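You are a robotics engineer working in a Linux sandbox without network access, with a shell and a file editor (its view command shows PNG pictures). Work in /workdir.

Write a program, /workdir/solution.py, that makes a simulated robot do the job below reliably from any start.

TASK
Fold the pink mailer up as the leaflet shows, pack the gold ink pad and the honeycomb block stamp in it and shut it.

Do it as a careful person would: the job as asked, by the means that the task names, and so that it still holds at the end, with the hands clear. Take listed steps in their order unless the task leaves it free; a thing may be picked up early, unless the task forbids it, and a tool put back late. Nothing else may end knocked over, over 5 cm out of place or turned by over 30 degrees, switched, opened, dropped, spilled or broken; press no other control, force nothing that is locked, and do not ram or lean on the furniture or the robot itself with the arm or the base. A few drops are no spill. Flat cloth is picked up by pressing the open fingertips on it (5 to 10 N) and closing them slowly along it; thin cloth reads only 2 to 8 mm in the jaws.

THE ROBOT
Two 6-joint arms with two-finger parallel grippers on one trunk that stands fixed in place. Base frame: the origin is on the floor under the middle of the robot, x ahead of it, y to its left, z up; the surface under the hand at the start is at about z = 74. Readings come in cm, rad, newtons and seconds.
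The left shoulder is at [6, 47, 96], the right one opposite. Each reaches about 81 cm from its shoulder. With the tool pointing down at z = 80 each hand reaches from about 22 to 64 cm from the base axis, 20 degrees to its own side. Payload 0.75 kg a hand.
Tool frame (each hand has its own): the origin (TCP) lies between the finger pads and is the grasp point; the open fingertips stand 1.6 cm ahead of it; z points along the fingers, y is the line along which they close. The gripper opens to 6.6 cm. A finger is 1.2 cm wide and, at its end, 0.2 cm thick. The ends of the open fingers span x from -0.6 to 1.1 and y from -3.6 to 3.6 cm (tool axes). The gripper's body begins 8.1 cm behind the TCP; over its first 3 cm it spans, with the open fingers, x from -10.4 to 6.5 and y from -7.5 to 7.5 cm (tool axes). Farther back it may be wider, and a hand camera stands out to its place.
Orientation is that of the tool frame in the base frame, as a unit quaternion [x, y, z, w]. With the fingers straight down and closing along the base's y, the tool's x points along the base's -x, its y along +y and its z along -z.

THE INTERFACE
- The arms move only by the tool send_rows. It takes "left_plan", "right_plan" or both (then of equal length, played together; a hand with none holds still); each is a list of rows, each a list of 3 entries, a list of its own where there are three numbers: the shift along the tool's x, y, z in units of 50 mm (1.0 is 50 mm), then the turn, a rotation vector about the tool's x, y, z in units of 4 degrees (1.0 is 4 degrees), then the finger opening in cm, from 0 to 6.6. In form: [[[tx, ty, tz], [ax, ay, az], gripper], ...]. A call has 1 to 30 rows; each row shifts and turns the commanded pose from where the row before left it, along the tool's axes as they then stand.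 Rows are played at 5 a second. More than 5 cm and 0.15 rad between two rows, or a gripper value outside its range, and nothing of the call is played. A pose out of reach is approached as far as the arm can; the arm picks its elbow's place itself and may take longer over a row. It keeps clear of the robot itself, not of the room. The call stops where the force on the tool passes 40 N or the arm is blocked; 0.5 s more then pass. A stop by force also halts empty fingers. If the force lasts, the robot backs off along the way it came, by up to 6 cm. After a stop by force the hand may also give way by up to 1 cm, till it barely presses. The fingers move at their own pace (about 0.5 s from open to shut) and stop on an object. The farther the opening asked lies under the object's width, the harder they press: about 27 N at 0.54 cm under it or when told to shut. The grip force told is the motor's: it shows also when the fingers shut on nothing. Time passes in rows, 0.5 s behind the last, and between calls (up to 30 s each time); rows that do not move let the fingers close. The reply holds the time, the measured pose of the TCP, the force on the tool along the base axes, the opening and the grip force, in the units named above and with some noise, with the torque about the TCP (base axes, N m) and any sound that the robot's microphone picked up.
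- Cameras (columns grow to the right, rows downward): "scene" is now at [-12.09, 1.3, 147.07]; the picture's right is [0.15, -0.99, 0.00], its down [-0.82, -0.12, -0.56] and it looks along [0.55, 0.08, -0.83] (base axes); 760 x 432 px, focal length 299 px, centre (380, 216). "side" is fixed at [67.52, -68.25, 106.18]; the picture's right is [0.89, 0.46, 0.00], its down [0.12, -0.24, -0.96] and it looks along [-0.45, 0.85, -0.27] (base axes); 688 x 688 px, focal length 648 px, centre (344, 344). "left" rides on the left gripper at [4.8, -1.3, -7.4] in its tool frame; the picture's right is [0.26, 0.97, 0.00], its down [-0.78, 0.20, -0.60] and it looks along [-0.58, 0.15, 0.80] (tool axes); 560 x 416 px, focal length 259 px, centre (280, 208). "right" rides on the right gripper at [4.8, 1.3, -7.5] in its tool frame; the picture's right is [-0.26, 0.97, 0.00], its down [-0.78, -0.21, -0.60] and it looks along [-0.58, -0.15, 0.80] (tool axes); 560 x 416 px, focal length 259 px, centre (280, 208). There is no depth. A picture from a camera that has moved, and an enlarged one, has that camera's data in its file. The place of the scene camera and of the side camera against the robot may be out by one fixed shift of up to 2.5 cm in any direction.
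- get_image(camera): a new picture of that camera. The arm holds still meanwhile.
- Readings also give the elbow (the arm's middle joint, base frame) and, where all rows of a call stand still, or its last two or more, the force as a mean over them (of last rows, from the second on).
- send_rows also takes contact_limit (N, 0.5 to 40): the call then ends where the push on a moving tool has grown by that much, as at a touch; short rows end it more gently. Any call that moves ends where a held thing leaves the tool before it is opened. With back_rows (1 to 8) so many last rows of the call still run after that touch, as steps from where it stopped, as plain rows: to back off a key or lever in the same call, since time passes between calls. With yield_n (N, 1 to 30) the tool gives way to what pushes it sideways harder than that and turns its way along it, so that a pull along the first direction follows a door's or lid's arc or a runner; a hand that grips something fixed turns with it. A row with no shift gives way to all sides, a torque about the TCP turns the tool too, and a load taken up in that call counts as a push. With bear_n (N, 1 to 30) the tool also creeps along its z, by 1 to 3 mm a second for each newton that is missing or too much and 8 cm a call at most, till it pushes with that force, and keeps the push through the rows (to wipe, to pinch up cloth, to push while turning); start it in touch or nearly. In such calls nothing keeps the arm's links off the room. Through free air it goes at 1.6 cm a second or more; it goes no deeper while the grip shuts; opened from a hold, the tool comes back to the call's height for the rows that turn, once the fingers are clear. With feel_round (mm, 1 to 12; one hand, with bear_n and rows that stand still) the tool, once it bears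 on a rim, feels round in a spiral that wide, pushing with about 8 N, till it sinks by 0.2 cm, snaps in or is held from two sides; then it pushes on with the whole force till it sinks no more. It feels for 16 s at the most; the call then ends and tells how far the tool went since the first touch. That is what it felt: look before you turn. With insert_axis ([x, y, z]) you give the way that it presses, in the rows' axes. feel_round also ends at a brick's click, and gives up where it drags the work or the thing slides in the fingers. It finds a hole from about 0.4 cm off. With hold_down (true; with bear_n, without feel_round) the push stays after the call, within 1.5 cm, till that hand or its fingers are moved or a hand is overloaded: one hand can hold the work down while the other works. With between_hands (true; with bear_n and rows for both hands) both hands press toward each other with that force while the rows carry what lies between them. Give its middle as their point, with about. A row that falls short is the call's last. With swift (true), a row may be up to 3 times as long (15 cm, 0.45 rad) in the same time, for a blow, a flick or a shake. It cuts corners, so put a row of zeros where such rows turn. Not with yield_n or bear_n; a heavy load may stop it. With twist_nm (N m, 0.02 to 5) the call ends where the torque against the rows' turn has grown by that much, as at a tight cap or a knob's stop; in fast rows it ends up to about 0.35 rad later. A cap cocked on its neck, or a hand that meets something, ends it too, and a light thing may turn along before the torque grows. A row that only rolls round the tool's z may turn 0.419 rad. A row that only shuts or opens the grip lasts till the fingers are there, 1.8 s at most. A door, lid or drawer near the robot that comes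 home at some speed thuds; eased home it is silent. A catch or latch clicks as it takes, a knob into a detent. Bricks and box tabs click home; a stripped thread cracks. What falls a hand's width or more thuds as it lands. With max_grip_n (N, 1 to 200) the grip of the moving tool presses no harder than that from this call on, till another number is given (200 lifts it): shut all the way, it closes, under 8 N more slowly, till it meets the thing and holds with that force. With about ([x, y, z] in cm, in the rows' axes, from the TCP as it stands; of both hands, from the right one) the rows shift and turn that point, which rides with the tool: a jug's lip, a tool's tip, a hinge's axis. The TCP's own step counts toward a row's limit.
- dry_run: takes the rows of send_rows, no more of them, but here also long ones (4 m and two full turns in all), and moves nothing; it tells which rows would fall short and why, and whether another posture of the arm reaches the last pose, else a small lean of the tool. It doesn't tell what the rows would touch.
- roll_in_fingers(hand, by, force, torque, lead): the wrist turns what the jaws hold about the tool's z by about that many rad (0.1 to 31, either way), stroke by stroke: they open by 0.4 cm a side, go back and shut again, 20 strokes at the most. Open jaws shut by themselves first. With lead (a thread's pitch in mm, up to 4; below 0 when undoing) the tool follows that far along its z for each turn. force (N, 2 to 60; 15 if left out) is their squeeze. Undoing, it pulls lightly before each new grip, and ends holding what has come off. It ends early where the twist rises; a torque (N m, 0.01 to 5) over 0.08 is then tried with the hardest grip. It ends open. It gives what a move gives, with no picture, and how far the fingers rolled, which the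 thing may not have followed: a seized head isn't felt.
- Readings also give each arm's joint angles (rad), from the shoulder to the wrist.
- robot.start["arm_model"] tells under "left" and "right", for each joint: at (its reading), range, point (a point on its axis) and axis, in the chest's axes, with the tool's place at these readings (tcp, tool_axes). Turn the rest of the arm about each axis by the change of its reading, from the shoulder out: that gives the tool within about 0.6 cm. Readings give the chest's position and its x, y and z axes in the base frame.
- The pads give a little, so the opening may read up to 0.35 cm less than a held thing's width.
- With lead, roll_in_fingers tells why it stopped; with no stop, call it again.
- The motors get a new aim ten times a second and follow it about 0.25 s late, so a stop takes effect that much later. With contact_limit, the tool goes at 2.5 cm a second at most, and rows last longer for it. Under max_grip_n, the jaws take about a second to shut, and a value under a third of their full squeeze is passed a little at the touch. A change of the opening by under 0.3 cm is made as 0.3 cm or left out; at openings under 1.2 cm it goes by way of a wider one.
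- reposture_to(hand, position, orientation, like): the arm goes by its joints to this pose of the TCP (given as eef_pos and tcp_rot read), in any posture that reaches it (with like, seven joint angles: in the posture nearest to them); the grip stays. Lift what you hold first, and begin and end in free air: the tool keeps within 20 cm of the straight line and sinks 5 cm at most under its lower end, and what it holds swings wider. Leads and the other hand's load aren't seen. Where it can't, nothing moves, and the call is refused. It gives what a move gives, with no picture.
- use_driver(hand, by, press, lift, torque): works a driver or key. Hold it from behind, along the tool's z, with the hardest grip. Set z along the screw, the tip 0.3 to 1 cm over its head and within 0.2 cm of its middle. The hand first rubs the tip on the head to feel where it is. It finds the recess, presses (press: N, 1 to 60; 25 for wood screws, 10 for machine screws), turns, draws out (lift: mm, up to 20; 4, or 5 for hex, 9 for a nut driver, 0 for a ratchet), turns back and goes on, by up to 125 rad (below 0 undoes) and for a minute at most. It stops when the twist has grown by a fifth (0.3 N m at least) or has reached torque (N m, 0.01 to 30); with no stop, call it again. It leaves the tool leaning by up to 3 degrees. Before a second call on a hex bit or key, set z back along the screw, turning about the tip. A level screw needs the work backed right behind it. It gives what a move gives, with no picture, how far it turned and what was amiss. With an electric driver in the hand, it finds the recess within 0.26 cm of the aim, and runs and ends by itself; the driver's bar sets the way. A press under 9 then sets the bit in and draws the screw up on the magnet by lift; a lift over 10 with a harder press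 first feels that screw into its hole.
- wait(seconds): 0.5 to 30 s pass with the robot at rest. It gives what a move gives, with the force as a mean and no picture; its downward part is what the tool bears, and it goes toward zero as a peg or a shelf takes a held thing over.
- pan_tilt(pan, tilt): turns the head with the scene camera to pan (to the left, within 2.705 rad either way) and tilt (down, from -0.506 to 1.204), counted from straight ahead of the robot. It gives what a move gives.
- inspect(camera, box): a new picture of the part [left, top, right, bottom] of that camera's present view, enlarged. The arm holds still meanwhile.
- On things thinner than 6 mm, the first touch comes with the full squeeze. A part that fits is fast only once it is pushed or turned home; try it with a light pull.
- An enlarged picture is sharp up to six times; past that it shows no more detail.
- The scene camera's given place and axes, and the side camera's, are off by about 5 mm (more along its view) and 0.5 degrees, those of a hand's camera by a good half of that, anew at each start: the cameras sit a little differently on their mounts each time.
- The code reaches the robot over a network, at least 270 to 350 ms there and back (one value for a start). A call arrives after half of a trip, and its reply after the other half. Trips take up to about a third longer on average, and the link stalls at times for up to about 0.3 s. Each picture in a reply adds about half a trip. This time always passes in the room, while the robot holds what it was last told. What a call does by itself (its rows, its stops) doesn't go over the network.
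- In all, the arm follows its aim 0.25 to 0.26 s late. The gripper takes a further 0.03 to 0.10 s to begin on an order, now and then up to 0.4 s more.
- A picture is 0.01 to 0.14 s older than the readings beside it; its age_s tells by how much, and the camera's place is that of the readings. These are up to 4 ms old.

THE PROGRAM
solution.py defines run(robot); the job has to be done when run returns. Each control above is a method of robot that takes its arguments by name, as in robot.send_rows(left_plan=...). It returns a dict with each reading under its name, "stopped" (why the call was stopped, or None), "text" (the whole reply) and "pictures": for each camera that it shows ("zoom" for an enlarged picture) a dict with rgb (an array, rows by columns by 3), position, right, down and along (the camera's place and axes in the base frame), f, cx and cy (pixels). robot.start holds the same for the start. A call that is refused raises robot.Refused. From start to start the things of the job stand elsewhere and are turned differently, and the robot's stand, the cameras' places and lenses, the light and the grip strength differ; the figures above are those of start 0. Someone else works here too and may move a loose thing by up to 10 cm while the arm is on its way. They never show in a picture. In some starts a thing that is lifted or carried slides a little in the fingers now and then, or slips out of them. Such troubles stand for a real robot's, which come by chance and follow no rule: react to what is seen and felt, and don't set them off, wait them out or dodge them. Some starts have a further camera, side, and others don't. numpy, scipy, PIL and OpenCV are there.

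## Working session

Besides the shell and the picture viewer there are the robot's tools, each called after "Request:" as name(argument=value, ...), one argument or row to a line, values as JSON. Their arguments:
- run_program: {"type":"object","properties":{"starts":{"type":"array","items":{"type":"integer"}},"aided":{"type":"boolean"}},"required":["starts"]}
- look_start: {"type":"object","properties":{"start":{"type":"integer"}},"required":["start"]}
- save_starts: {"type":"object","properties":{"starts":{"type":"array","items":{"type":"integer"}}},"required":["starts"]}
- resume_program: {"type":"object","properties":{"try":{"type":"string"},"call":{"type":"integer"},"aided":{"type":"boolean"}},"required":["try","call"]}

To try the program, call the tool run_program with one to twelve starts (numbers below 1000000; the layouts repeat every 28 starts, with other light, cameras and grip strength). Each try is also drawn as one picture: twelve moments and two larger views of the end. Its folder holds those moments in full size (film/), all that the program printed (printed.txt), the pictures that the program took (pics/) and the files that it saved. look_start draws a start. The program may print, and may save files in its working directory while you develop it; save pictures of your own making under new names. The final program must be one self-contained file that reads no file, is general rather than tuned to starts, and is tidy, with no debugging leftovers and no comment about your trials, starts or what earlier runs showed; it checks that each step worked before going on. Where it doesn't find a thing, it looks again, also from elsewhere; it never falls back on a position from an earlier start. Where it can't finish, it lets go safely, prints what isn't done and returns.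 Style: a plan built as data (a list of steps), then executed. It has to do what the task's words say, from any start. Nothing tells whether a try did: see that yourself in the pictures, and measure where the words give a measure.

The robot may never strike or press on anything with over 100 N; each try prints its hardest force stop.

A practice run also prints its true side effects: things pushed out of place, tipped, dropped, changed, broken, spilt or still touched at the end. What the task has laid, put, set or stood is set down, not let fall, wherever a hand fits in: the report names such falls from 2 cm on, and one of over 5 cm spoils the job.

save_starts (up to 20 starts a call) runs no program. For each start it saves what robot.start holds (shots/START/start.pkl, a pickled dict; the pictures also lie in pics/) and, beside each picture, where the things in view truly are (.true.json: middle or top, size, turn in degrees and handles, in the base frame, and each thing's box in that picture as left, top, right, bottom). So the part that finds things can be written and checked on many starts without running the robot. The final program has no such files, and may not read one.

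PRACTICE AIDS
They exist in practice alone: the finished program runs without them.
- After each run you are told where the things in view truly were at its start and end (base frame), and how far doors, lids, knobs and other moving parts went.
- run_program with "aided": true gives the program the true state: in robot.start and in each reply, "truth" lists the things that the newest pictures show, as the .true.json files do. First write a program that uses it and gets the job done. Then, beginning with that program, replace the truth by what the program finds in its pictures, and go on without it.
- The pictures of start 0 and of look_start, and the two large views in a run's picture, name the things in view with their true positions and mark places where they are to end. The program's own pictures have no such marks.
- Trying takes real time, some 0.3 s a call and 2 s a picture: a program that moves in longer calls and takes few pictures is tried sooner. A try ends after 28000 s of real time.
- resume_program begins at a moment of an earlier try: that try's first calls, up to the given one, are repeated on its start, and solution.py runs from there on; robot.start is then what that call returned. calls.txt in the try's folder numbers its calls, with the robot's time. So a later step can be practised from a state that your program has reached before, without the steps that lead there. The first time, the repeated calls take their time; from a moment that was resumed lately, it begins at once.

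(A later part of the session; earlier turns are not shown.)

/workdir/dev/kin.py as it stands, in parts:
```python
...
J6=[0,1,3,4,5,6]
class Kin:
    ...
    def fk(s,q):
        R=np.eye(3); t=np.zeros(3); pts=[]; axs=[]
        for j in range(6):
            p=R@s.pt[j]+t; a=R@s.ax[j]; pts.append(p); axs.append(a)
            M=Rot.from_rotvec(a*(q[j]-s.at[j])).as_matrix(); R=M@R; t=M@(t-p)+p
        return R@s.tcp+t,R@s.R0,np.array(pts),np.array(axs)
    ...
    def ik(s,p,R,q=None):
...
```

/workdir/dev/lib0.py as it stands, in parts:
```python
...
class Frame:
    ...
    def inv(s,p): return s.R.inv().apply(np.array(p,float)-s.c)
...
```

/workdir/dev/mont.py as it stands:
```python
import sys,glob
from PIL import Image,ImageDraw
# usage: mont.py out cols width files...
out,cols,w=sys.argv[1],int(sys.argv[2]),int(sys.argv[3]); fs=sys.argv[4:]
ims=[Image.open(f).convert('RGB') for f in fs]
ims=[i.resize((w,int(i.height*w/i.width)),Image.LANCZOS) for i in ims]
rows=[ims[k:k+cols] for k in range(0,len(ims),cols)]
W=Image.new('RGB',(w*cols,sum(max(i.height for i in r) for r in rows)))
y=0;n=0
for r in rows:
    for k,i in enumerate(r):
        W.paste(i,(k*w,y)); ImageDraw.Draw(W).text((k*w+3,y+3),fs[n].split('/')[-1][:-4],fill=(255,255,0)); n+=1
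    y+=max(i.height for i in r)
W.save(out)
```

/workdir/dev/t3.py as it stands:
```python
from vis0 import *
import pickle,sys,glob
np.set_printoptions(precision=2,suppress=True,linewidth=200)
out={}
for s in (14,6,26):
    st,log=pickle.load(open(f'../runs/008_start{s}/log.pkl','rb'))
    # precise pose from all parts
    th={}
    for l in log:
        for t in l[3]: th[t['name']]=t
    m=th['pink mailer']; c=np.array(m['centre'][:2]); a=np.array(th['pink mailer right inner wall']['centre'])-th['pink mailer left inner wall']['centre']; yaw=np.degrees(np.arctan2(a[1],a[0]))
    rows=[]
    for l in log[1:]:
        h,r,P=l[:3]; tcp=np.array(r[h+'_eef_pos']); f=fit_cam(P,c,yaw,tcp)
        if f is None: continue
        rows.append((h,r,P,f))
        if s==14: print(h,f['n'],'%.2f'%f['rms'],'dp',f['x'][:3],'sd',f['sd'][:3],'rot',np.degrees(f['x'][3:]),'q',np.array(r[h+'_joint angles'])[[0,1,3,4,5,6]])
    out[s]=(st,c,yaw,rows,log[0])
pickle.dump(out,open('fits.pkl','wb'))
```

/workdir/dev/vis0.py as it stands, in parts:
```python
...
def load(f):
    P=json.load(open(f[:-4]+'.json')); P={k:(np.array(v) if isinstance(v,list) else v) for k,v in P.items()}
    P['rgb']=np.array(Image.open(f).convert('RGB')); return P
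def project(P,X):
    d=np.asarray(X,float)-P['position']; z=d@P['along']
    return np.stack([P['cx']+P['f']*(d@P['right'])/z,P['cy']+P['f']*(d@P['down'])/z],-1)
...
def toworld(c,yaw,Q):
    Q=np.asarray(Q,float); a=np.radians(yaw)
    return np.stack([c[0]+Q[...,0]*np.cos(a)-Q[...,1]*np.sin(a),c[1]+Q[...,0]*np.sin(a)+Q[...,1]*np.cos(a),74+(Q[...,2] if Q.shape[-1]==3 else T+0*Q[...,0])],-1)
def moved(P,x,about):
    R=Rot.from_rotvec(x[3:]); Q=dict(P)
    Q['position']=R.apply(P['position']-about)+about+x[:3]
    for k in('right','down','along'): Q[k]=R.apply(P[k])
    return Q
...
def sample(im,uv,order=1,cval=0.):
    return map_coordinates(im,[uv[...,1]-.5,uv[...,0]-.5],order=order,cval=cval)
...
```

```bash
cd /workdir/dev; cat > t4.py <<'E'
from vis0 import *
from kin import *
import pickle,sys
np.set_printoptions(precision=2,suppress=True,linewidth=200)
D=pickle.load(open('fits.pkl','rb'))
def feats(K,q):
    p,R,pts,axs=K.fk(q)
    # link masses at rough places
    ms=[(1,(pts[1]+pts[2])/2*.4+.6*pts[2],0.8),(2,(pts[2]+pts[3])/2,0.45),(3,pts[4],0.45),(4,pts[5]*.6+.4*pts[4],0.12),(5,p-R@[0.6,0,10],0.62)]
    tau=np.array([sum(np.cross(c-pts[j],[0,0,-9.81*m])@axs[j]/100 for k,c,m in ms if k>=j) for j in range(6)])
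    return np.vstack([np.cross(axs,p-pts).T,axs.T]),tau
def run(mode,verbose=False):
  for s,(st,c,yaw,rows,_) in D.items():
    for h in('left','right'):
        K=Kin(st,h); R_=[r for r in rows if r[0]==h and r[3]['n']>100]; data=[]
        for _,r,P,f in R_:
            q=np.array(r[h+'_joint angles'])[J6]; J,tau=feats(K,q); Rt=Rot.from_quat(r[h+'_tcp_rot']).as_matrix(); tcp=np.array(r[h+'_eef_pos'])
            Cm=np.zeros((6,6)); Cm[:3,:3]=Rt; Cm[3:,3:]=Rt; d=tcp-P['position']; Cm[:3,3:]=np.cross(Rt.T,d).T
            cols=[J*.03,Cm*np.r_[[.3]*3,[.006]*3]]
            B=np.zeros((6,3)); B[0,0]=B[1,1]=.05; B[5,2]=.003; B[:3,2]=np.cross([0,0,.003],tcp-np.r_[c,74]); cols.append(B)
            if 'g' in mode: cols.append(J*tau*[.01,.005,.005,.02,.02,.02])
            if 's' in mode: cols.append(J*np.tanh(tau/.05)*.01)
            if 'q' in mode: cols.append(J*(q-[1,.4,1.6,0,1,0])*.01)
            if 'h' in mode: cols.append(J*np.sin(q)*.01); cols.append(J*np.cos(q)*.01)
            data.append((np.hstack(cols),P,tcp,toworld(c,yaw,f['E']),f['e'],f['m'],f))
        n=data[0][0].shape[1]
        def res(x): return np.concatenate([((project(moved(P,A@x,tcp),X)-e)*m).sum(1)[::3] for A,P,tcp,X,e,m,f in data]+[x*1.])
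        r=least_squares(res,np.zeros(n),loss='soft_l1',f_scale=1.); x=r.x
        er=np.array([A@x-f['x'] for A,*_,f in data]); good=np.array([f['sd'][:3].max()<.1 for *_,f in data])
        print(mode,s,h,'px %.2f'%np.median(np.abs(r.fun[:-n])),'pos rms',np.sqrt((er[good,:3]**2).mean(0)),'rot',np.degrees(np.sqrt((er[good,3:]**2).mean(0))),'| off',np.degrees(x[:6]*.03),'cam',x[6:9]*.3,np.degrees(x[9:12]*.006), x[15:] if verbose else '')
for m in sys.argv[1:]: run(m,m!='-')
E
time python3 t4.py - g q
```

```text
- 14 left px 0.37 pos rms [0.09 0.06 0.04] rot [0.15 0.22 0.15] | off [-1.25 -0.44  0.32  2.62  0.59 -0.89] cam [ 0.37 -0.14 -0.3 ] [-0.14 -0.17  0.04] 
- 14 right px 0.37 pos rms [0.09 0.07 0.08] rot [0.2  0.2  0.12] | off [ 0.32  0.11 -0.6  -0.79  0.78 -0.03] cam [-0.23 -0.02 -0.1 ] [-0.27  0.14 -0.07] 
- 6 left px 0.49 pos rms [0.14 0.12 0.1 ] rot [0.35 0.35 0.12] | off [ 1.72  0.56 -1.   -4.55  1.25  2.58] cam [-0.62  0.16  0.02] [0.28 0.26 0.03] 
- 6 right px 0.37 pos rms [0.06 0.07 0.07] rot [0.19 0.13 0.13] | off [ 1.14  0.18 -0.18 -2.61 -0.6   2.98] cam [-0.22  0.01 -0.06] [-0.15 -0.19  0.03] 
- 26 left px 0.44 pos rms [0.08 0.09 0.09] rot [0.23 0.19 0.15] | off [ 0.97  0.73 -0.35 -5.56  0.85 -2.8 ] cam [ 0.43  0.07 -0.13] [-0.07  0.04 -0.01] 
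- 26 right px 0.37 pos rms [0.05 0.06 0.06] rot [0.14 0.14 0.12] | off [-0.52  0.03  0.08  1.45 -0.12  0.38] cam [ 0.18  0.11 -0.38] [ 0.27 -0.21  0.03] 
g 14 left px 0.38 pos rms [0.09 0.06 0.04] rot [0.16 0.21 0.15] | off [-1.24 -0.5   0.46  2.62  0.59 -0.88] cam [ 0.37 -0.14 -0.3 ] [-0.15 -0.16  0.04] [ 0.    0.02 -0.13 -0.06 -0.03  0.  ]
g 14 right px 0.38 pos rms [0.09 0.07 0.08] rot [0.2  0.2  0.12] | off [ 0.33  0.19 -0.52 -0.79  0.78 -0.01] cam [-0.24 -0.02 -0.12] [-0.26  0.17 -0.08] [ 0.   -0.01 -0.15 -0.16 -0.05 -0.28]
g 6 left px 0.46 pos rms [0.14 0.1  0.09] rot [0.32 0.36 0.12] | off [ 1.75  1.12 -1.17 -4.53  1.42  2.52] cam [-0.62  0.15  0.02] [0.27 0.25 0.01] [ 0.   -0.13 -0.19  0.09 -0.43 -0.43]
g 6 right px 0.36 pos rms [0.06 0.07 0.07] rot [0.18 0.13 0.14] | off [ 1.11 -0.05  0.03 -2.59 -0.61  3.  ] cam [-0.22  0.01 -0.02] [-0.14 -0.2   0.03] [ 0.    0.05 -0.1   0.22  0.1   0.26]
g 26 left px 0.43 pos rms [0.08 0.08 0.09] rot [0.21 0.2  0.15] | off [ 1.    0.95 -0.3  -5.56  0.9  -2.82] cam [ 0.41  0.08 -0.17] [-0.07  0.09  0.02] [-0.   -0.03 -0.19 -0.13 -0.28 -1.06]
g 26 right px 0.34 pos rms [0.05 0.05 0.06] rot [0.12 0.14 0.12] | off [-0.54  0.01  0.05  1.45 -0.09  0.35] cam [ 0.19  0.12 -0.43] [ 0.28 -0.21  0.03] [-0.    0.01  0.08 -0.14 -0.22  0.38]
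q 14 left px 0.38 pos rms [0.09 0.06 0.05] rot [0.13 0.22 0.15] | off [-1.23 -0.24  0.12  2.61  0.5  -0.82] cam [ 0.34 -0.16 -0.37] [-0.19 -0.11  0.07] [-0.52 -0.2  -0.09  0.15 -0.09  0.02]
q 14 right px 0.37 pos rms [0.09 0.07 0.08] rot [0.2  0.2  0.12] | off [ 0.32  0.27 -0.75 -0.79  0.75 -0.04] cam [-0.23 -0.02 -0.16] [-0.27  0.16 -0.07] [-0.23 -0.13 -0.01  0.15  0.02 -0.02]
q 6 left px 0.47 pos rms [0.15 0.1  0.09] rot [0.31 0.38 0.12] | off [ 1.8   0.9  -1.52 -4.54  1.44  2.56] cam [-0.63  0.16  0.04] [0.28 0.26 0.02] [-0.16 -0.11  0.24 -0.31  0.19 -0.12]
q 6 right px 0.37 pos rms [0.06 0.06 0.07] rot [0.18 0.13 0.13] | off [ 1.08  0.05  0.02 -2.6  -0.66  3.  ] cam [-0.21  0.01 -0.05] [-0.15 -0.2   0.03] [ 0.03  0.02 -0.12 -0.07 -0.11  0.08]
q 26 left px 0.44 pos rms [0.09 0.07 0.09] rot [0.21 0.2  0.14] | off [ 0.92  0.98 -0.5  -5.57  0.81 -2.78] cam [ 0.46  0.08 -0.27] [-0.06  0.04  0.03] [-0.45 -0.1  -0.01  0.13  0.23  0.07]
q 26 right px 0.34 pos rms [0.05 0.05 0.06] rot [0.12 0.15 0.11] | off [-0.56 -0.02  0.21  1.45 -0.11  0.35] cam [ 0.21  0.11 -0.42] [ 0.28 -0.25  0.02] [-0.05  0.06  0.02  0.06  0.24  0.06]
real	0m5.136s
user	0m9.853s
sys	0m0.131s
```

```bash
cd /workdir/dev
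cat > t5.py <<'E'
from vis0 import *
from kin import *
import pickle,sys
np.set_printoptions(precision=2,suppress=True,linewidth=200)
for s in (14,6,26):
    st,log=pickle.load(open(f'../runs/008_start{s}/log.pkl','rb'))
    for h in ('left','right'):
        K=Kin(st,h); E=[];D=[]
        for l in log[1:]:
            if l[0]!=h: continue
            r=l[1]; q=np.array(r[h+'_joint angles'])[J6]; p,R,_,_=K.fk(q)
            E.append(np.r_[p-r[h+'_eef_pos'],np.degrees((Rot.from_matrix(R)*Rot.from_quat(r[h+'_tcp_rot']).inv()).as_rotvec())])
            qc,e=K.ik(*l[4],q); D.append(np.degrees(q-qc))
        print(s,h,'fk err',np.abs(E).max(0),'lag p10',np.percentile(D,10,axis=0),'p90',np.percentile(D,90,axis=0))
print(np.array(D)[:14])
print({k:v for k,v in r.items() if k not in('text','truth','pictures')}.keys())
# deck edge by triangulation scene/side
P=load('../runs/003_start26/pics/004_scene.png'); im=P['rgb'].astype(int).sum(2)
for u in (250,380,500):
    v=np.argmax((im[200:,u]<200)&(im[200:,u]>0)&(np.roll(im[200:,u],-15)<220))+200
    d=P['along']+P['right']*(u-P['cx'])/P['f']+P['down']*(v-P['cy'])/P['f']
    print(u,v,[ (P['position']+d*(z-P['position'][2])/d[2])[:2] for z in (74,80,83.3,86)])
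ims=[]
for n in ('029','033','034','030'):
    P=load(f'../runs/004_start26/pics/{n}_zoom.png'); im=P['rgb'].copy(); im=(255*(im/255.)**.6).astype(np.uint8)
    a={'029':-60,'030':-60}.get(n,30); R=Rot.from_euler('z',a,degrees=True)*Rot.from_quat([0,1,0,0])
    yy=-1.5 if n in('033','034') else 0
    pts=[(x,yy,z) for x in range(-10,8) for z in np.arange(1.6,-14,-1)] if a==30 else [(0,y,z) for y in np.arange(-7.5,8) for z in np.arange(1.6,-14,-1)]
    W=R.apply(pts)+[40,-17.93,80.15]; uv=project(P,W)
    for (u,v),q in zip(uv,pts): cv2.circle(im,(int(u),int(v)),2,(255,0,0) if q[0]==0 and a==30 or q[2]==1.6 else (0,255,0),-1)
    ims.append(im)
Image.fromarray(np.hstack(ims[:2])).save('m1.png')
E
python3 t5.py
```

```text
14 left fk err [0.09 0.05 0.08 0.11 0.12 0.17] lag p10 [-13.4  -21.91  -2.34  -7.95 -12.54  -0.36] p90 [19.88  0.36 29.69 56.44 45.14 38.73]
14 right fk err [0.07 0.08 0.08 0.14 0.16 0.15] lag p10 [-0.17 -0.46 -0.68 -0.41 -0.32 -0.68] p90 [0.34 0.77 0.61 0.63 0.41 0.51]
6 left fk err [0.06 0.05 0.09 0.14 0.11 0.16] lag p10 [-0.33 -0.41 -1.44 -0.51 -0.22 -0.51] p90 [0.31 1.27 0.47 0.06 0.73 0.44]
6 right fk err [0.07 0.06 0.07 0.09 0.14 0.14] lag p10 [-0.36 -0.67 -0.79 -0.91 -0.28 -0.29] p90 [ 0.3   0.01  0.66 -0.04  0.48  0.62]
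26 left fk err [0.06 0.07 0.06 0.12 0.13 0.18] lag p10 [ -0.8  -11.49 -11.02 -24.56   0.31  -9.39] p90 [ 0.7   0.26 -0.21  5.49 16.06 31.34]
26 right fk err [0.07 0.06 0.1  0.19 0.15 0.17] lag p10 [-0.16 -2.35 -0.51 -4.17 -3.8  -0.32] p90 [0.97 0.86 4.12 0.53 0.42 6.82]
[[-0.09 -0.71  0.64 -0.08 -0.33  0.23]
 [ 0.24 -0.03 -0.46  1.02  0.13 -0.93]
 [-0.06 -0.14 -0.27  0.15  0.47  0.47]
 [-0.25 -0.48  0.43 -0.02  0.04 -0.3 ]
 [-0.05 -0.39 -0.47  0.09  0.33  0.21]
 [-0.27 -0.3   0.18  0.25  0.34 -0.04]
 [-0.1  -0.45 -0.49  0.32  0.34 -0.13]
 [ 0.11  1.   -0.39  0.6   0.19 -0.04]
 [ 0.12  0.27 -0.54  0.47  0.38 -0.62]
 [-0.22 -0.61  0.94  0.31 -0.41 -0.33]
 [ 0.25  1.04 -1.59 -0.51 -0.67  2.62]
 [ 3.16 -0.06  1.94 -4.76 -4.66  9.  ]
 [-0.   -2.43  4.17 -0.49 -3.57  2.73]
 [-0.05 -0.3  -0.44 -0.48 -0.3   2.74]]
dict_keys(['stopped', 't', 'left_eef_pos', 'left_tcp_rot', 'left_wrist_force', 'left_mean force', 'left_wrist_torque', 'left_gripper_width', 'left_gripper_force', 'left_joint angles', 'left_elbow', 'right_eef_pos', 'right_tcp_rot', 'right_wrist_force', 'right_mean force', 'right_wrist_torque', 'right_gripper_width', 'right_gripper_force', 'right_joint angles', 'right_elbow', 'chest position', 'chest axes', 'head pan, tilt'])
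250 289 [array([23.09, 33.61]), array([20.29, 30.88]), array([18.75, 29.37]), array([17.49, 28.14])]
380 288 [array([23.35, -0.02]), array([20.52, -0.02]), array([18.97, -0.02]), array([17.7 , -0.02])]
500 288 [array([ 23.33, -31.13]), array([ 20.5, -28.6]), array([ 18.95, -27.21]), array([ 17.68, -26.07])]
```

View /workdir/dev/m1.png

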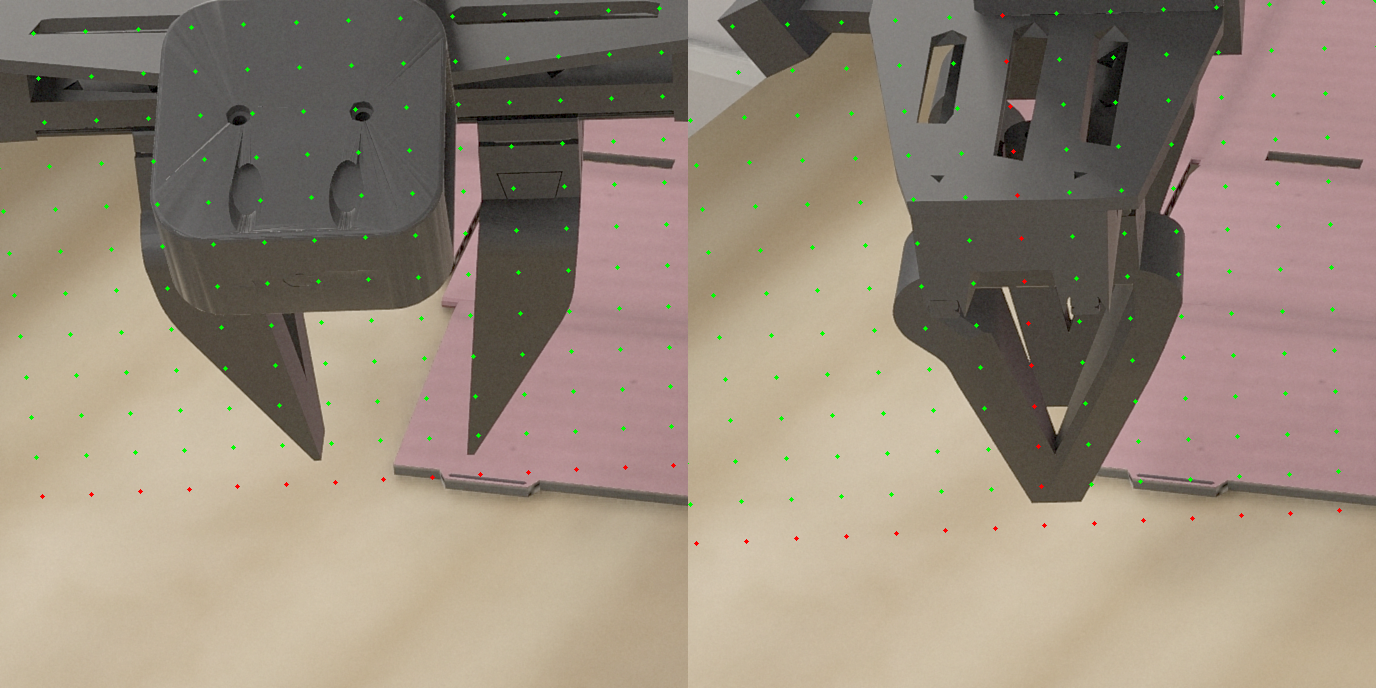

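```bash
cd /workdir/dev; cat > t6.py <<'E'
from vis0 import *
from kin import *
import pickle,sys
np.set_printoptions(precision=2,suppress=True,linewidth=200)
st,log=pickle.load(open(f'../runs/008_start14/log.pkl','rb'))
K=Kin(st,'left')
for l in log[1:27]:
    r=l[1]; q=np.array(r['left_joint angles'])[J6]
    print(q,np.array(r['left_eef_pos'])-l[4][0],np.degrees((Rot.from_quat(r['left_tcp_rot'])*l[4][1].inv()).magnitude()).round(1))
# deck
for s in (1,2,3,4,6,9):
    S=pickle.load(open(f'../shots/{s}/start.pkl','rb'))['pictures']
    P=S['side']
    if s in(1,2):
        im=P['rgb'].copy(); im=(255*(im/255.)**.6).astype(np.uint8)
        for x,z,c in((17,83.3,(255,0,0)),(17,79.3,(0,255,0)),(18,83.3,(0,0,255))):
            for u,v in project(P,[(x,y,z) for y in range(-60,61,4)]): cv2.circle(im,(int(u),int(v)),1,c,-1)
        Image.fromarray(im[200:560,:500]).save(f'a{s}.png')
    P=S['scene']; im=P['rgb'].astype(int).sum(2); o=[]
    for y in (-25,25):
        xs=np.arange(10,26,.1); uv=project(P,np.c_[xs,0*xs+y,0*xs+83.3]); g=sample(im.astype(float),uv); o.append(xs[np.argmax(np.diff(g))])
    print(s,np.array(o))
E
python3 t6.py; python3 mont.py m1.png 2 500 a1.png a2.png; grep -c . ../runs/008_start14/printed.txt
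```

```text
[ 0.83  0.62  1.41  0.39  0.85 -1.79] [0.05 0.25 0.2 ] 0.3
[ 1.27  0.7   1.21 -0.35  1.02  1.03] [0.16 0.13 0.39] 0.4
[ 1.11  1.05  0.64 -0.09  1.34 -0.04] [ 0.17 -0.23  0.62] 0.7
[ 0.78  0.26  1.91  0.66  0.79 -0.67] [-0.1  -0.09 -0.32] 0.4
[ 0.99  0.87  0.72 -0.01  1.55 -0.16] [-0.07  0.15  0.06] 0.3
[ 0.73  0.56  1.74  1.11  0.49 -2.38] [ 0.14 -0.19  0.64] 0.8
[ 0.95  0.7   1.06  0.11  1.26 -1.53] [0.01 0.25 0.03] 0.2
[ 1.26  0.39  1.78 -0.63  0.57  1.86] [0.35 0.02 0.36] 0.7
[ 0.93  0.31  1.66  0.24  1.01 -0.17] [-0.2   0.2   0.08] 0.2
[ 1.09  1.03  0.49 -0.15  1.49  2.37] [0.19 0.23 0.07] 0.3
[ 1.21  0.79  1.06 -0.3   1.2   1.32] [0.24 0.01 0.09] 0.5
[ 1.16  0.87  0.93 -0.15  1.28  2.04] [-0.03 -0.24  0.58] 0.7
[ 0.89  0.23  2.12 -0.27  0.05 -0.19] [-1.15 -3.83  0.54] 32.2
[ 0.88  0.22  2.13  0.08  0.08 -0.56] [-6.24  4.81  2.23] 82.3
[ 1.31 -0.05  2.3  -1.06  0.47  2.64] [-16.53  -6.81   2.6 ] 82.3
[ 1.19  0.21  2.13 -1.35  0.38  2.06] [-7.74 -4.92  4.05] 82.5
[ 1.26  0.41  1.73 -0.96  0.69  2.68] [ 0.45 -8.22  5.75] 82.5
[ 1.04  1.02  0.32 -0.51  1.61  2.94] [14.76 12.22  5.46] 42.3
[ 0.92  0.57  1.31 -0.32  1.22  1.08] [ 6.3  11.96  4.61] 42.6
[ 0.93  0.79  0.98 -0.03  1.26  2.11] [12.35  8.77  5.34] 42.4
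[ 0.9   0.59  1.4  -0.49  0.93  3.02] [ 8.05 14.    5.19] 42.3
[ 0.97  0.75  1.1  -0.26  1.25  1.13] [9.96 9.9  4.93] 42.4
[ 1.    0.69  1.02 -0.26  1.25  2.75] [12.27 10.    3.91] 42.1
[0.74 0.36 1.65 0.08 0.92 0.29] [ 3.45 12.04  4.42] 42.7
[ 0.98  0.12  2.03 -0.38  0.57  0.79] [2.53 7.4  3.57] 42.7
[0.77 0.37 1.42 0.02 1.15 1.5 ] [ 5.11 13.65  4.19] 41.9
1 [18.7 18.5]
2 [18.3 18.7]
3 [18.1 18.1]
4 [17.3 17.9]
6 [17.9 18. ]
9 [16.7 17. ]
0
```

View /workdir/dev/m1.png

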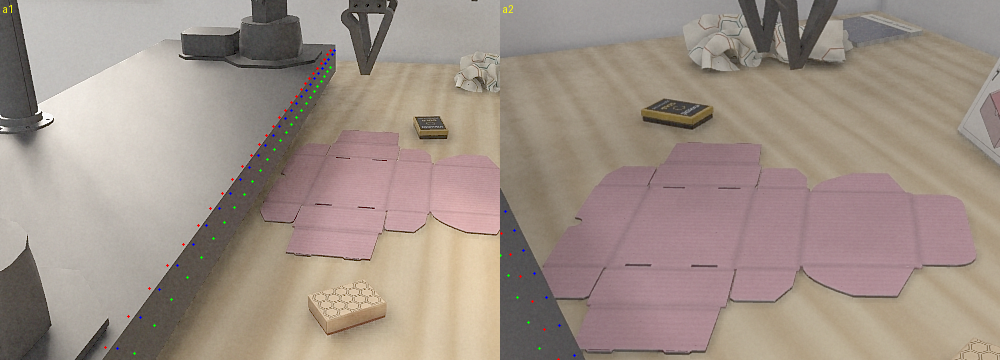

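```bash
cd /workdir/dev
cat > p1_motion.py <<'E'
import time
from collections import namedtuple

import cv2
import numpy as np
from scipy.ndimage import map_coordinates
from scipy.optimize import least_squares, minimize
from scipy.spatial.transform import Rotation

TABLE = 74.0                    # height of the table top (all lengths in cm)
TIP = 1.6                       # fingertips ahead of the TCP
OPEN = 6.6                      # widest opening of a gripper
UP = np.array([0.0, 0.0, 1.0])
JOINTS = [0, 1, 3, 4, 5, 6]     # the six moving joints among the seven that are read
JOINT_LAG = np.radians([0.28, 0.45, 0.5, 0.4, 0.3, 0.4])        # how far friction holds a joint back
JOINT_STIFFNESS = np.array([160.0, 260.0, 180.0, 40.0, 40.0, 15.0])  # N m per rad


class Failed(Exception):
    """A step did not get its result."""


# ---------------------------------------------------------------- geometry

def turn(vector):
    """Rotation matrix of a rotation vector (rad)."""
    return cv2.Rodrigues(np.asarray(vector, float))[0]


def turn_vector(matrix):
    return Rotation.from_matrix(matrix).as_rotvec()


def about(axis, degrees):
    return turn(np.eye(3)["xyz".index(axis)] * np.radians(degrees))


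def polar(radius, degrees):
    return radius * np.cos(np.radians(degrees)), radius * np.sin(np.radians(degrees))


def pointing(azimuth, tilt, roll=0.0):
    """Tool axes with the fingers leaning from straight down toward an azimuth; at roll 0 they close level."""
    return about("z", azimuth) @ about("y", 180 - tilt) @ about("z", roll)


class Frame(namedtuple("Frame", "x y yaw")):
    """A place on the table: origin and turn (degrees) in the base frame."""

    @property
    def axes(self):
        return about("z", self.yaw)

    def world(self, points):
        return np.asarray(points, float) @ self.axes.T + [self.x, self.y, TABLE]

    def local(self, points):
        return (np.asarray(points, float) - [self.x, self.y, TABLE]) @ self.axes


# Where a hand is to be: TCP, tool axes, opening, and the force (N) that it is to put on what it touches.
Goal = namedtuple("Goal", "position axes opening push")


def goal(frame, point, axes, opening=0.0, finger=0, push=(0, 0, 0)):
    """The goal that puts a fingertip (-1, +1, or 0 for midway between the two) on a point of a frame."""
    axes = frame.axes @ axes
    return Goal(frame.world(point) - axes @ [0, finger * opening / 2, TIP], axes, opening,
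                frame.axes @ np.asarray(push, float))


# ---------------------------------------------------------------- arms

class Arm:
    """One arm's kinematics. True joint angles are the read ones plus `offset`."""

    def __init__(self, name, start):
        model = start["arm_model"][name]
        chest = np.array(start["chest position"])
        self.name = name
        self.side = 1 if name == "right" else -1
        self.rest = np.array(model["at"])[JOINTS]
        self.limits = np.array(model["range"])[JOINTS] + [0.06, -0.06]
        self.points = np.array(model["point"])[JOINTS] + chest
        self.joint_axes = np.array([a / np.linalg.norm(a) for a in np.array(model["axis"])[JOINTS]])
        self.tcp = np.array(model["tcp"]) + chest
        self.tool = Rotation.from_matrix(np.array(model["tool_axes"]).T).as_matrix()
        self.offset = np.zeros(6)
        self.mount = np.zeros(6)
        self.read(start)
        self.opening = float(np.clip(self.width, 0, OPEN))
        self.restart()

    def read(self, reply):
        self.angles = np.array(reply[self.name + "_joint angles"])[JOINTS]
        self.reading = (np.array(reply[self.name + "_eef_pos"], float),
                        Rotation.from_quat(reply[self.name + "_tcp_rot"]).as_matrix())
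        self.width = reply[self.name + "_gripper_width"]
        self.force = np.array(reply[self.name + "_wrist_force"])

    def restart(self):
        """Go on from where the arm is, as the robot does after a stop."""
        self.command = self.reading
        self.target = self.angles + self.offset
        self.lead = np.zeros(6)
        self.push = np.zeros(3)

    def forward(self, angles):
        """TCP, tool axes and Jacobian."""
        axes, shift, points, lines = np.eye(3), np.zeros(3), [], []
        for point, axis, change in zip(self.points, self.joint_axes, angles - self.rest):
            points.append(axes @ point + shift)
            lines.append(axes @ axis)
            step = turn(lines[-1] * change)
            axes, shift = step @ axes, step @ (shift - points[-1]) + points[-1]
        tcp, lines = axes @ self.tcp + shift, np.array(lines)
        return tcp, axes @ self.tool, np.vstack([np.cross(lines, tcp - points).T, lines.T])

    def inverse(self, position, axes, angles):
        """Joint angles near the given ones for a pose, and by how much (cm) they miss it."""
        weight = np.array([1, 1, 1, 12, 12, 12])
        for _ in range(80):
            tcp, tool, jacobian = self.forward(angles)
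            error = np.r_[position - tcp, turn_vector(axes @ tool.T)] * weight
            if np.linalg.norm(error) < 0.01:
                break
            jacobian = jacobian * weight[:, None]
            step = np.linalg.solve(jacobian.T @ jacobian + 0.2 * np.eye(6), jacobian.T @ error)
            angles = np.clip(angles + step * min(1, 0.3 / np.abs(step).max()), *self.limits.T)
        return angles, np.linalg.norm(error)

    def posture(self, aim):
        """Joint angles for a goal with the wrist bent the usual way, or None if it is out of reach."""
        heading = np.arctan2(*(aim.position - self.points[0])[1::-1]) * self.joint_axes[0, 2]
        for roll in (0, -2, 2):
            angles, miss = self.inverse(aim.position, aim.axes, np.array([heading, 0.4, 1.6, 0, 1.0, roll]))
            if miss < 0.05 and angles[4] > 0:
                return angles
        return None

    def pose(self):
        """The true TCP and tool axes."""
        return self.forward(self.angles + self.offset)[:2]

    def fingertip(self, finger=0):
        position, axes = self.pose()
        return position + axes @ [0, finger * self.width / 2, TIP]

    def aim(self):
        """The goal that the hand was last given."""
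        return Goal(*self.forward(self.target)[:2], self.opening, self.push)

    def row(self, angles, opening, push):
        """The row that leads to true joint angles, allowing for joint friction and for a push."""
        change = angles - self.target
        self.lead = np.clip(self.lead + 3 * change, -JOINT_LAG, JOINT_LAG)
        self.target, self.opening, self.push = angles, opening, push
        give = self.forward(angles)[2][:3].T @ push / 100 / JOINT_STIFFNESS
        position, axes, _ = self.forward(angles - self.offset + self.lead + give)
        shift = self.command[1].T @ (position - self.command[0])
        rotation = turn_vector(self.command[1].T @ axes)
        shift *= min(1, 4.9 / max(np.linalg.norm(shift), 1e-9))
        rotation *= min(1, 0.148 / max(np.linalg.norm(rotation), 1e-9))
        self.command = (self.command[0] + self.command[1] @ shift, self.command[1] @ turn(rotation))
        return [(shift / 5).tolist(), (np.degrees(rotation) / 4).tolist(), float(np.clip(opening, 0, OPEN))]


class Rig:
    """Moves the arms through goals."""

    def __init__(self, robot):
        self.robot = robot
        self.left, self.right = Arm("left", robot.start), Arm("right", robot.start)
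        self.arms = (self.left, self.right)
        self.heard = ""

    def arm(self, side):
        return self.right if side > 0 else self.left

    def take(self, reply):
        for arm in self.arms:
            arm.read(reply)
        self.heard += reply["text"]
        return reply

    def play(self, tracks, **options):
        """Play lists of (joint angles, opening, push), one list per arm, all of one length."""
        length = len(next(iter(tracks.values())))
        for first in range(0, length, 30):
            plans = {arm.name + "_plan": [arm.row(*entry) for entry in track[first:first + 30]]
                     for arm, track in tracks.items()}
            reply = self.take(self.robot.send_rows(**plans, **options))
            if reply["stopped"]:
                for arm in tracks:
                    arm.restart()
                raise Failed(reply["stopped"])

    def move(self, paths, speed=8.0, **options):
        """Take each hand along straight lines through its goals, in step with the other (speed in cm/s)."""
        last = {arm: arm.aim() for arm in paths}
        angles = {arm: arm.target for arm in paths}
        tracks = {arm: [] for arm in paths}
        for index in range(max(map(len, paths.values()))):
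            aims = {arm: path[min(index, len(path) - 1)] for arm, path in paths.items()}
            turns = {arm: turn_vector(last[arm].axes.T @ aims[arm].axes) for arm in paths}
            rows = int(np.ceil(max(max(np.linalg.norm(aims[arm].position - last[arm].position) * 5 / speed,
                                       np.linalg.norm(turns[arm]) / 0.11,
                                       np.linalg.norm(aims[arm].push - last[arm].push) / 5,
                                       abs(aims[arm].opening - last[arm].opening) * 2 / speed, 1)
                                   for arm in paths) - 0.01))
            for arm in paths:
                a, b = last[arm], aims[arm]
                for part in np.arange(1, rows + 1) / rows:
                    angles[arm], miss = arm.inverse(a.position + part * (b.position - a.position),
                                                    a.axes @ turn(part * turns[arm]), angles[arm])
                    if miss > 0.3:
                        raise Failed(f"the {arm.name} hand cannot reach {np.round(b.position)}")
                    tracks[arm].append((angles[arm], a.opening + part * (b.opening - a.opening),
                                        a.push + part * (b.push - a.push)))
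            last = aims
        self.play(tracks, **options)

    def swing(self, aims):
        """Take hands through free air to their goals, joint by joint."""
        ends = {arm: arm.posture(aim) for arm, aim in aims.items()}
        rows = 1
        for arm, end in ends.items():
            if end is None:
                raise Failed(f"the {arm.name} hand cannot reach {np.round(aims[arm].position)}")
            for part in np.linspace(0, 1, 5):
                rate = arm.forward(arm.target + part * (end - arm.target))[2] @ (end - arm.target)
                rows = max(rows, np.linalg.norm(rate[:3]) / 3.5, np.linalg.norm(rate[3:]) / 0.12,
                           np.abs(end - arm.target).max() / 0.15)
        parts = np.linspace(0, 1, int(np.ceil(rows)) + 1)[1:]
        self.play({arm: [(arm.target + part * (end - arm.target), aims[arm].opening, np.zeros(3)) for part in parts]
                   for arm, end in ends.items()})

    def pause(self, seconds=0.5):
        self.take(self.robot.wait(seconds=seconds))
E
cat > p2_vision.py <<'E'


# ---------------------------------------------------------------- the mailer's shape
# Its frame: origin under the middle of the bottom panel, x toward the right side wall, y toward the lid.

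CARD = 0.3
HALF_LENGTH, HALF_WIDTH, HEIGHT = 9.32, 5.9, 6.1      # between creases
EAR_X, EAR_END = 9.0, 14.4
WALL_TOP, SIDE_END = 0.68, 21.97
WING_X, WING_END = 8.2, 13.35
LID_Y, TUCK_Y, TUCK_END = 12.0, 23.46, 28.75


def mirrored(half):
    """A polygon from its right half."""
    return np.array(list(half) + [(-x, y) for x, y in half[::-1] if x], float)


FRONT_EDGE = [(0, -10.87), (0.54, -11.01), (0.94, -11.41), (1.08, -11.95), (EAR_X, -11.95)]
EAR_EDGE = [(EAR_X, 6.1), (14.1, 6.15), (EAR_END, 6.45), (EAR_END, 10.25), (12.0, 11.55), (EAR_X, 11.8)]
WING_EDGE = [(WING_X, 12.25), (9.35, 12.6), (10.75, 13.5), (12.15, 15.25), (WING_END, 17.3), (WING_END, 21.1),
             (WING_X, 22.9)]
TUCK_EDGE = [(7.75, TUCK_Y), (7.75, 27.0), (7.3, 28.2), (6.1, TUCK_END)]
SIDE_EDGE = [(15.42, 6.02), (15.42, 5.67), (16.1, 5.67), (SIDE_END, 5.38)]
OUTLINE = mirrored(FRONT_EDGE + [(x, -y) for x, y in EAR_EDGE[:0:-1]] + [(x, -y) for x, y in SIDE_EDGE]
                   + SIDE_EDGE[::-1] + EAR_EDGE[1:] + WING_EDGE + [(WING_X, TUCK_Y)] + TUCK_EDGE)
SLOTS = [np.array([(-0.22, -1.22), (-0.22, 1.22), (0.22, 1.22), (0.22, -1.22)]) + (x, y)
         for x in (-8.68, 8.68) for y in (-3.12, 3.12)]


def rim_points(polygons, spacing):
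    """Points along anticlockwise polygons, and the outward direction at each."""
    points, outward = [], []
    for polygon in polygons:
        for a, b in zip(polygon, np.roll(polygon, -1, 0)):
            length = np.linalg.norm(b - a)
            count = int((length - 0.2) / spacing)
            for part in (np.arange(count) + 0.5) / max(count, 1):
                points.append(a + part * (b - a))
                outward.append(np.array([b[1] - a[1], a[0] - b[0]]) / length)
    return np.array(points), np.array(outward)


def lifted(points, height):
    return np.c_[points, np.full(len(points), height)]


RIM, RIM_OUTWARD = rim_points([OUTLINE] + SLOTS, 0.4)
FIELD = np.mgrid[-26:26:0.9, -16:33:0.9].reshape(2, -1).T
FIELD_DEPTH = np.array([cv2.pointPolygonTest(OUTLINE.astype(np.float32), tuple(p), True) for p in FIELD])
FIELD, FIELD_SIDE = FIELD[np.abs(FIELD_DEPTH) < 4], np.sign(FIELD_DEPTH[np.abs(FIELD_DEPTH) < 4])


# ---------------------------------------------------------------- pictures

class Camera(namedtuple("Camera", "position axes f centre")):
    """A pinhole camera; the columns of `axes` are the picture's right, down and along."""

    @classmethod
    def of(cls, picture):
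        axes = np.array([picture["right"], picture["down"], picture["along"]], float).T
        return cls(np.array(picture["position"], float), axes, picture["f"], np.array([picture["cx"], picture["cy"]]))

    def project(self, points):
        local = (points - self.position) @ self.axes
        return self.centre + self.f * local[..., :2] / np.maximum(local[..., 2:], 1e-3)

    def on_level(self, pixels, height):
        """The points at a height that show at these pixels."""
        rays = (np.asarray(pixels, float) - self.centre) / self.f @ self.axes[:, :2].T + self.axes[:, 2]
        return self.position + rays * (height - self.position[2]) / rays[..., 2:]

    def moved(self, change, pivot):
        """Shifted by change[:3] and turned by change[3:] about a pivot."""
        rotation = turn(change[3:])
        return self._replace(position=rotation @ (self.position - pivot) + pivot + change[:3],
                             axes=rotation @ self.axes)


class Colours:
    """Where a picture shows pink card and where the wooden table."""

    def __init__(self, rgb):
        self.rgb = rgb
        smooth = cv2.GaussianBlur(rgb.astype(np.float32), (0, 0), 0.8) + 4
        red, blue = np.log(smooth[..., 0] / smooth[..., 1]), np.log(smooth[..., 2] / smooth[..., 1])
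        self.light = smooth.mean(-1)
        self.pink = (red + blue > 0.2) & (red > 0.18) & (self.light > 45)
        self.wood = (red + blue < 0.05) & (red - blue > 0.25) & (self.light > 40)
        self.pinkness = smooth @ np.float32([1, -2, 1])

    def within(self, pixels, margin):
        return ((pixels > margin) & (pixels < np.array(self.rgb.shape[1::-1]) - margin)).all(-1)


def sample(image, pixels):
    return map_coordinates(image.astype(np.float32, copy=False), [pixels[..., 1] - 0.5, pixels[..., 0] - 0.5], order=1)


# Points of the blank's rim (its frame), where each was seen, and the direction across the rim in the picture.
Sighting = namedtuple("Sighting", "points pixels across")


def sight_rim(colours, camera, frame, reach):
    """Find the flat blank's rim within `reach` pixels of where the camera should show it."""
    def shown(points):
        return camera.project(frame.world(lifted(points, CARD)))

    expected = shown(RIM)
    along = shown(RIM + 0.05 * RIM_OUTWARD[:, ::-1] * [-1, 1]) - expected
    across = along[:, ::-1] * [1, -1] / (np.linalg.norm(along, axis=1)[:, None] + 1e-9)
    across *= np.sign((across * (shown(RIM + 0.05 * RIM_OUTWARD) - expected)).sum(1))[:, None]
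    steps = np.arange(-reach - 5, reach + 5.01, 0.5)
    lines = expected[:, None] + across[:, None] * steps[:, None]
    pink, wood, level = (sample(image, lines) for image in (colours.pink, colours.wood, colours.pinkness))
    found = np.full(len(RIM), np.nan)
    for i in np.flatnonzero(colours.within(expected, 4)):
        ends = [j for j in np.flatnonzero((pink[i, :-1] >= 0.5) & (pink[i, 1:] < 0.5))
                if 8 <= j < len(steps) - 10 and pink[i, j - 4:j].min() > 0.5 and wood[i, j + 1:j + 16].max() > 0.5]
        if ends:
            j = min(ends, key=lambda end: abs(steps[end]))
            half = (level[i, j - 7:j - 3].mean() + level[i, j + 3:j + 7].mean()) / 2
            for k in range(j - 5, j + 5):
                if level[i, k] >= half > level[i, k + 1]:
                    found[i] = steps[k] + 0.5 * (level[i, k] - half) / (level[i, k] - level[i, k + 1])
                    break
    seen = ~np.isnan(found)
    return Sighting(lifted(RIM[seen], CARD), expected[seen] + across[seen] * found[seen, None], across[seen])


def misfit(sighting, camera, frame):
    return ((camera.project(frame.world(sighting.points)) - sighting.pixels) * sighting.across).sum(1)


def match_blank(colours, camera, frame, pivot, doubt):
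    """The sighting of the flat blank by a camera whose place is in doubt by so much (3 shifts, 3 turns)."""
    votes = cv2.GaussianBlur(colours.pink.astype(np.float32) - colours.wood, (0, 0), 2)
    field = frame.world(lifted(FIELD, CARD))

    def conflict(guess):
        pixels = camera.moved(guess * doubt, pivot).project(field)
        agreement = sample(votes, pixels) * FIELD_SIDE
        return np.maximum(-agreement, 0).sum() - 0.03 * np.maximum(agreement, 0).sum() + 0.5 * guess @ guess

    guesses = sorted(np.random.default_rng(0).normal(size=(200, 6)), key=conflict)[:2] + [np.zeros(6)]
    guess = min((minimize(conflict, g, method="Powell", options={"xtol": 0.02, "ftol": 1e-3}) for g in guesses),
                key=lambda result: result.fun).x
    for reach in (14, 8, 4, 3):
        sighting = sight_rim(colours, camera.moved(guess * doubt, pivot), frame, reach)
        if len(sighting.points) < 60:
            return None
        fit = least_squares(lambda g: np.r_[misfit(sighting, camera.moved(g * doubt, pivot), frame), 0.3 * g],
                            guess, loss="soft_l1" if reach > 4 else "cauchy", f_scale=max(0.5, reach / 6))
        guess = fit.x
    return sighting if np.median(np.abs(fit.fun[:-6])) < 0.8 else None


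def search_blank(colours, camera):
    """Roughly where the flat blank lies, with its lid away from the robot, or None."""
    cells = np.mgrid[-5:95:0.5, -60:60:0.5].transpose(1, 2, 0)
    pixels = camera.project(np.concatenate([cells, np.full(cells.shape[:2] + (1,), TABLE)], -1))
    votes = sample(colours.pink.astype(np.float32) - colours.wood, pixels)
    best = (0, None)
    for yaw in np.arange(-165, -14, 3):
        shape = np.zeros((130, 130), np.float32)
        corners = (OUTLINE @ about("z", yaw)[:2, :2].T * 2 + 65)[:, ::-1]
        cv2.fillPoly(shape, [np.round(corners).astype(np.int32)], 1)
        scores = cv2.matchTemplate(votes, 2 * shape - cv2.dilate(shape, np.ones((9, 9))), cv2.TM_CCORR)
        row, column = np.unravel_index(scores.argmax(), scores.shape)
        if scores.max() / shape.sum() > best[0]:
            best = (scores.max() / shape.sum(), Frame(*cells[row + 65, column + 65], yaw))
    return best[1] if best[0] > 0.6 else None


# ---------------------------------------------------------------- calibration

# A picture of the flat blank: by which arm's camera (None: the scene camera), at which joint readings, the camera
# as it was told, what it showed, and the number of the place where the blank lay.
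View = namedtuple("View", "arm angles camera sighting place")


def hand_camera(arm, angles, told, offset, mount):
    """Where a hand's camera truly is."""
    read_tcp, read_axes, _ = arm.forward(angles)
    tcp, axes, _ = arm.forward(angles + offset)
    return told._replace(position=tcp + axes @ (read_axes.T @ (told.position - read_tcp) + mount[:3]),
                         axes=axes @ turn(mount[3:]) @ read_axes.T @ told.axes)


def calibrate(arms, views, places):
    """Set the arms' joint offsets and camera mounts; give the scene camera's error and the blank's places."""
    doubt = np.r_[np.tile(np.r_[np.radians([1.5, 0.7, 0.7, 3, 2, 3]), [0.3] * 3, [0.005] * 3], 2),
                  [1.5] * 3, [0.009] * 3, np.tile([3, 3, 5], len(places))]

    def unpack(guess):
        values = guess * doubt
        return (dict(zip(arms, values[:24].reshape(2, 2, 6))), values[24:30],
                [Frame(*(change + place)) for change, place in zip(values[30:].reshape(-1, 3), places)])

    def misfits(guess):
        errors, scene, frames = unpack(guess)
        cameras = [hand_camera(v.arm, v.angles, v.camera, *errors[v.arm]) if v.arm
                   else v.camera.moved(scene, v.camera.position) for v in views]
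        return np.concatenate([misfit(v.sighting, camera, frames[v.place])[::2] for v, camera in zip(views, cameras)]
                              + [1.5 * guess])

    fit = least_squares(misfits, np.zeros(len(doubt)), loss="soft_l1", max_nfev=25, ftol=1e-4)
    errors, scene, frames = unpack(fit.x)
    for arm in arms:
        arm.target = arm.target + errors[arm][0] - arm.offset
        arm.offset, arm.mount = errors[arm]
    return scene, frames, np.median(np.abs(fit.fun))
E
cat > t7.py <<'E'
exec(open('p1_motion.py').read()+open('p2_vision.py').read())
import pickle
np.set_printoptions(precision=2,suppress=True,linewidth=200)
for s in (14,6,26):
    st,log=pickle.load(open(f'../runs/008_start{s}/log.pkl','rb'))
    arms=[Arm('left',st),Arm('right',st)]; t0=time.time()
    P=log[0][2]; cam=Camera.of(P); col=Colours(P['rgb']); F=search_blank(col,cam); print(F,time.time()-t0)
    sg=match_blank(col,cam,F,F.world([0,0,0]),np.array([1,1,1.5,.01,.01,.04])); views=[View(None,None,cam,sg,0)]
    for l in log[1:]:
        a=arms[l[0]=='right']; q=np.array(l[1][l[0]+'_joint angles'])[JOINTS]; cam=Camera.of(l[2])
        sg=match_blank(Colours(l[2]['rgb']),cam,F,np.array(l[1][l[0]+'_eef_pos']),np.array([1.5,1.5,.7,.05,.05,.05]))
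        if sg is None: print('miss',end=' ')
        else: views.append(View(a,q,cam,sg,0))
    print(time.time()-t0); ref=None
    for sub in (views,views[:1]+views[1::4],views[:1]+views[2::4],views[:1]+views[3::6]):
        t0=time.time(); sc,fr,e=calibrate(arms,sub,[F]); 
        tips=np.array([fr[0].local(v.arm.forward(v.angles+v.arm.offset)[0]) for v in views[1:]]); ref=tips if ref is None else ref
        print(s,len(sub),'%.1fs'%(time.time()-t0),np.array(fr[0]),'%.2f'%e,'scene',sc[:3],np.degrees(sc[3:]),'tip rms',np.sqrt(((tips-ref)**2).mean(0)))
        if sub is views:
            for a in arms: print('   ',np.degrees(a.offset),a.mount[:3],np.degrees(a.mount[3:]))
    if s==26:
        calibrate(arms,views,[F]); a=arms[0]; F0=Frame(36.3,9,-75); g=goal(F0,(0,0,1.49),pointing(0,35)); q=a.posture(g); p,R,_=a.forward(q+a.offset); print('touch',p+R@[0,0,1.6])
E
OMP_NUM_THREADS=1 python3 t7.py
```

```text
Frame(x=np.float64(34.5), y=np.float64(-2.0), yaw=np.int64(-102)) 0.0742330551147461
11.273128271102905
14 53 6.5s [  33.35   -3.06 -102.92] 0.37 scene [-1.47 -0.61 -0.73] [-0.46 -0.5   0.2 ] tip rms [0. 0. 0.]
    [-1.06 -0.44  0.31  2.63  0.64 -0.94] [ 0.38 -0.13 -0.28] [-0.13 -0.18  0.01]
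    [ 0.58  0.08 -0.56 -0.79  0.79 -0.16] [-0.23 -0.04 -0.11] [-0.3   0.14 -0.01]
14 14 0.9s [  33.39   -3.02 -102.81] 0.37 scene [-1.42 -0.66 -0.73] [-0.46 -0.51  0.32] tip rms [0.02 0.03 0.07]
14 14 1.1s [  33.34   -3.05 -102.91] 0.43 scene [-1.47 -0.6  -0.73] [-0.46 -0.5   0.21] tip rms [0.03 0.05 0.04]
14 10 0.8s [  33.46   -3.11 -102.87] 0.37 scene [-1.36 -0.7  -0.73] [-0.46 -0.51  0.26] tip rms [0.05 0.02 0.06]
Frame(x=np.float64(31.5), y=np.float64(-4.0), yaw=np.int64(-81)) 0.06569361686706543
11.516184091567993
6 53 4.1s [ 31.4   -5.02 -80.75] 0.43 scene [ 0.43 -0.42 -1.18] [-0.41 -0.19  0.07] tip rms [0. 0. 0.]
    [ 1.73  0.47 -1.02 -4.44  1.3   2.7 ] [-0.7   0.12  0.18] [ 0.22  0.38 -0.01]
    [ 1.2   0.16 -0.23 -2.63 -0.55  3.16] [-0.26  0.03  0.  ] [-0.13 -0.14  0.01]
6 14 1.1s [ 31.37  -4.92 -80.64] 0.42 scene [ 0.39 -0.39 -1.18] [-0.41 -0.19  0.17] tip rms [0.05 0.04 0.04]
6 14 1.3s [ 31.42  -5.01 -81.13] 0.41 scene [ 0.47 -0.17 -1.17] [-0.39 -0.19 -0.29] tip rms [0.07 0.05 0.03]
6 10 0.8s [ 31.08  -4.7  -80.18] 0.42 scene [ 0.07 -0.49 -1.17] [-0.42 -0.19  0.63] tip rms [0.14 0.24 0.09]
Frame(x=np.float64(38.0), y=np.float64(9.5), yaw=np.int64(-75)) 0.06789517402648926
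12.248684883117676
26 53 6.3s [ 36.01   9.4  -74.64] 0.46 scene [-0.33  0.5  -1.8 ] [ 0.09  0.22 -0.04] tip rms [0. 0. 0.]
    [ 1.53  0.6  -0.37 -5.49  0.82 -2.22] [ 0.36 -0.05  0.05] [-0.15  0.13  0.02]
    [-0.15 -0.02  0.1   1.46 -0.17  0.66] [ 0.16  0.16 -0.3 ] [ 0.33 -0.2   0.01]
26 14 1.3s [ 35.91   9.52 -74.9 ] 0.43 scene [-0.46  0.81 -1.8 ] [ 0.11  0.22 -0.29] tip rms [0.08 0.09 0.11]
26 14 1.4s [ 35.94   9.48 -74.64] 0.39 scene [-0.4   0.58 -1.8 ] [ 0.1   0.22 -0.04] tip rms [0.03 0.03 0.05]
26 10 0.9s [ 35.96   9.7  -74.61] 0.41 scene [-0.37  0.77 -1.8 ] [ 0.1   0.22 -0.01] tip rms [0.13 0.1  0.07]
touch [34.76  8.48 74.87]
```

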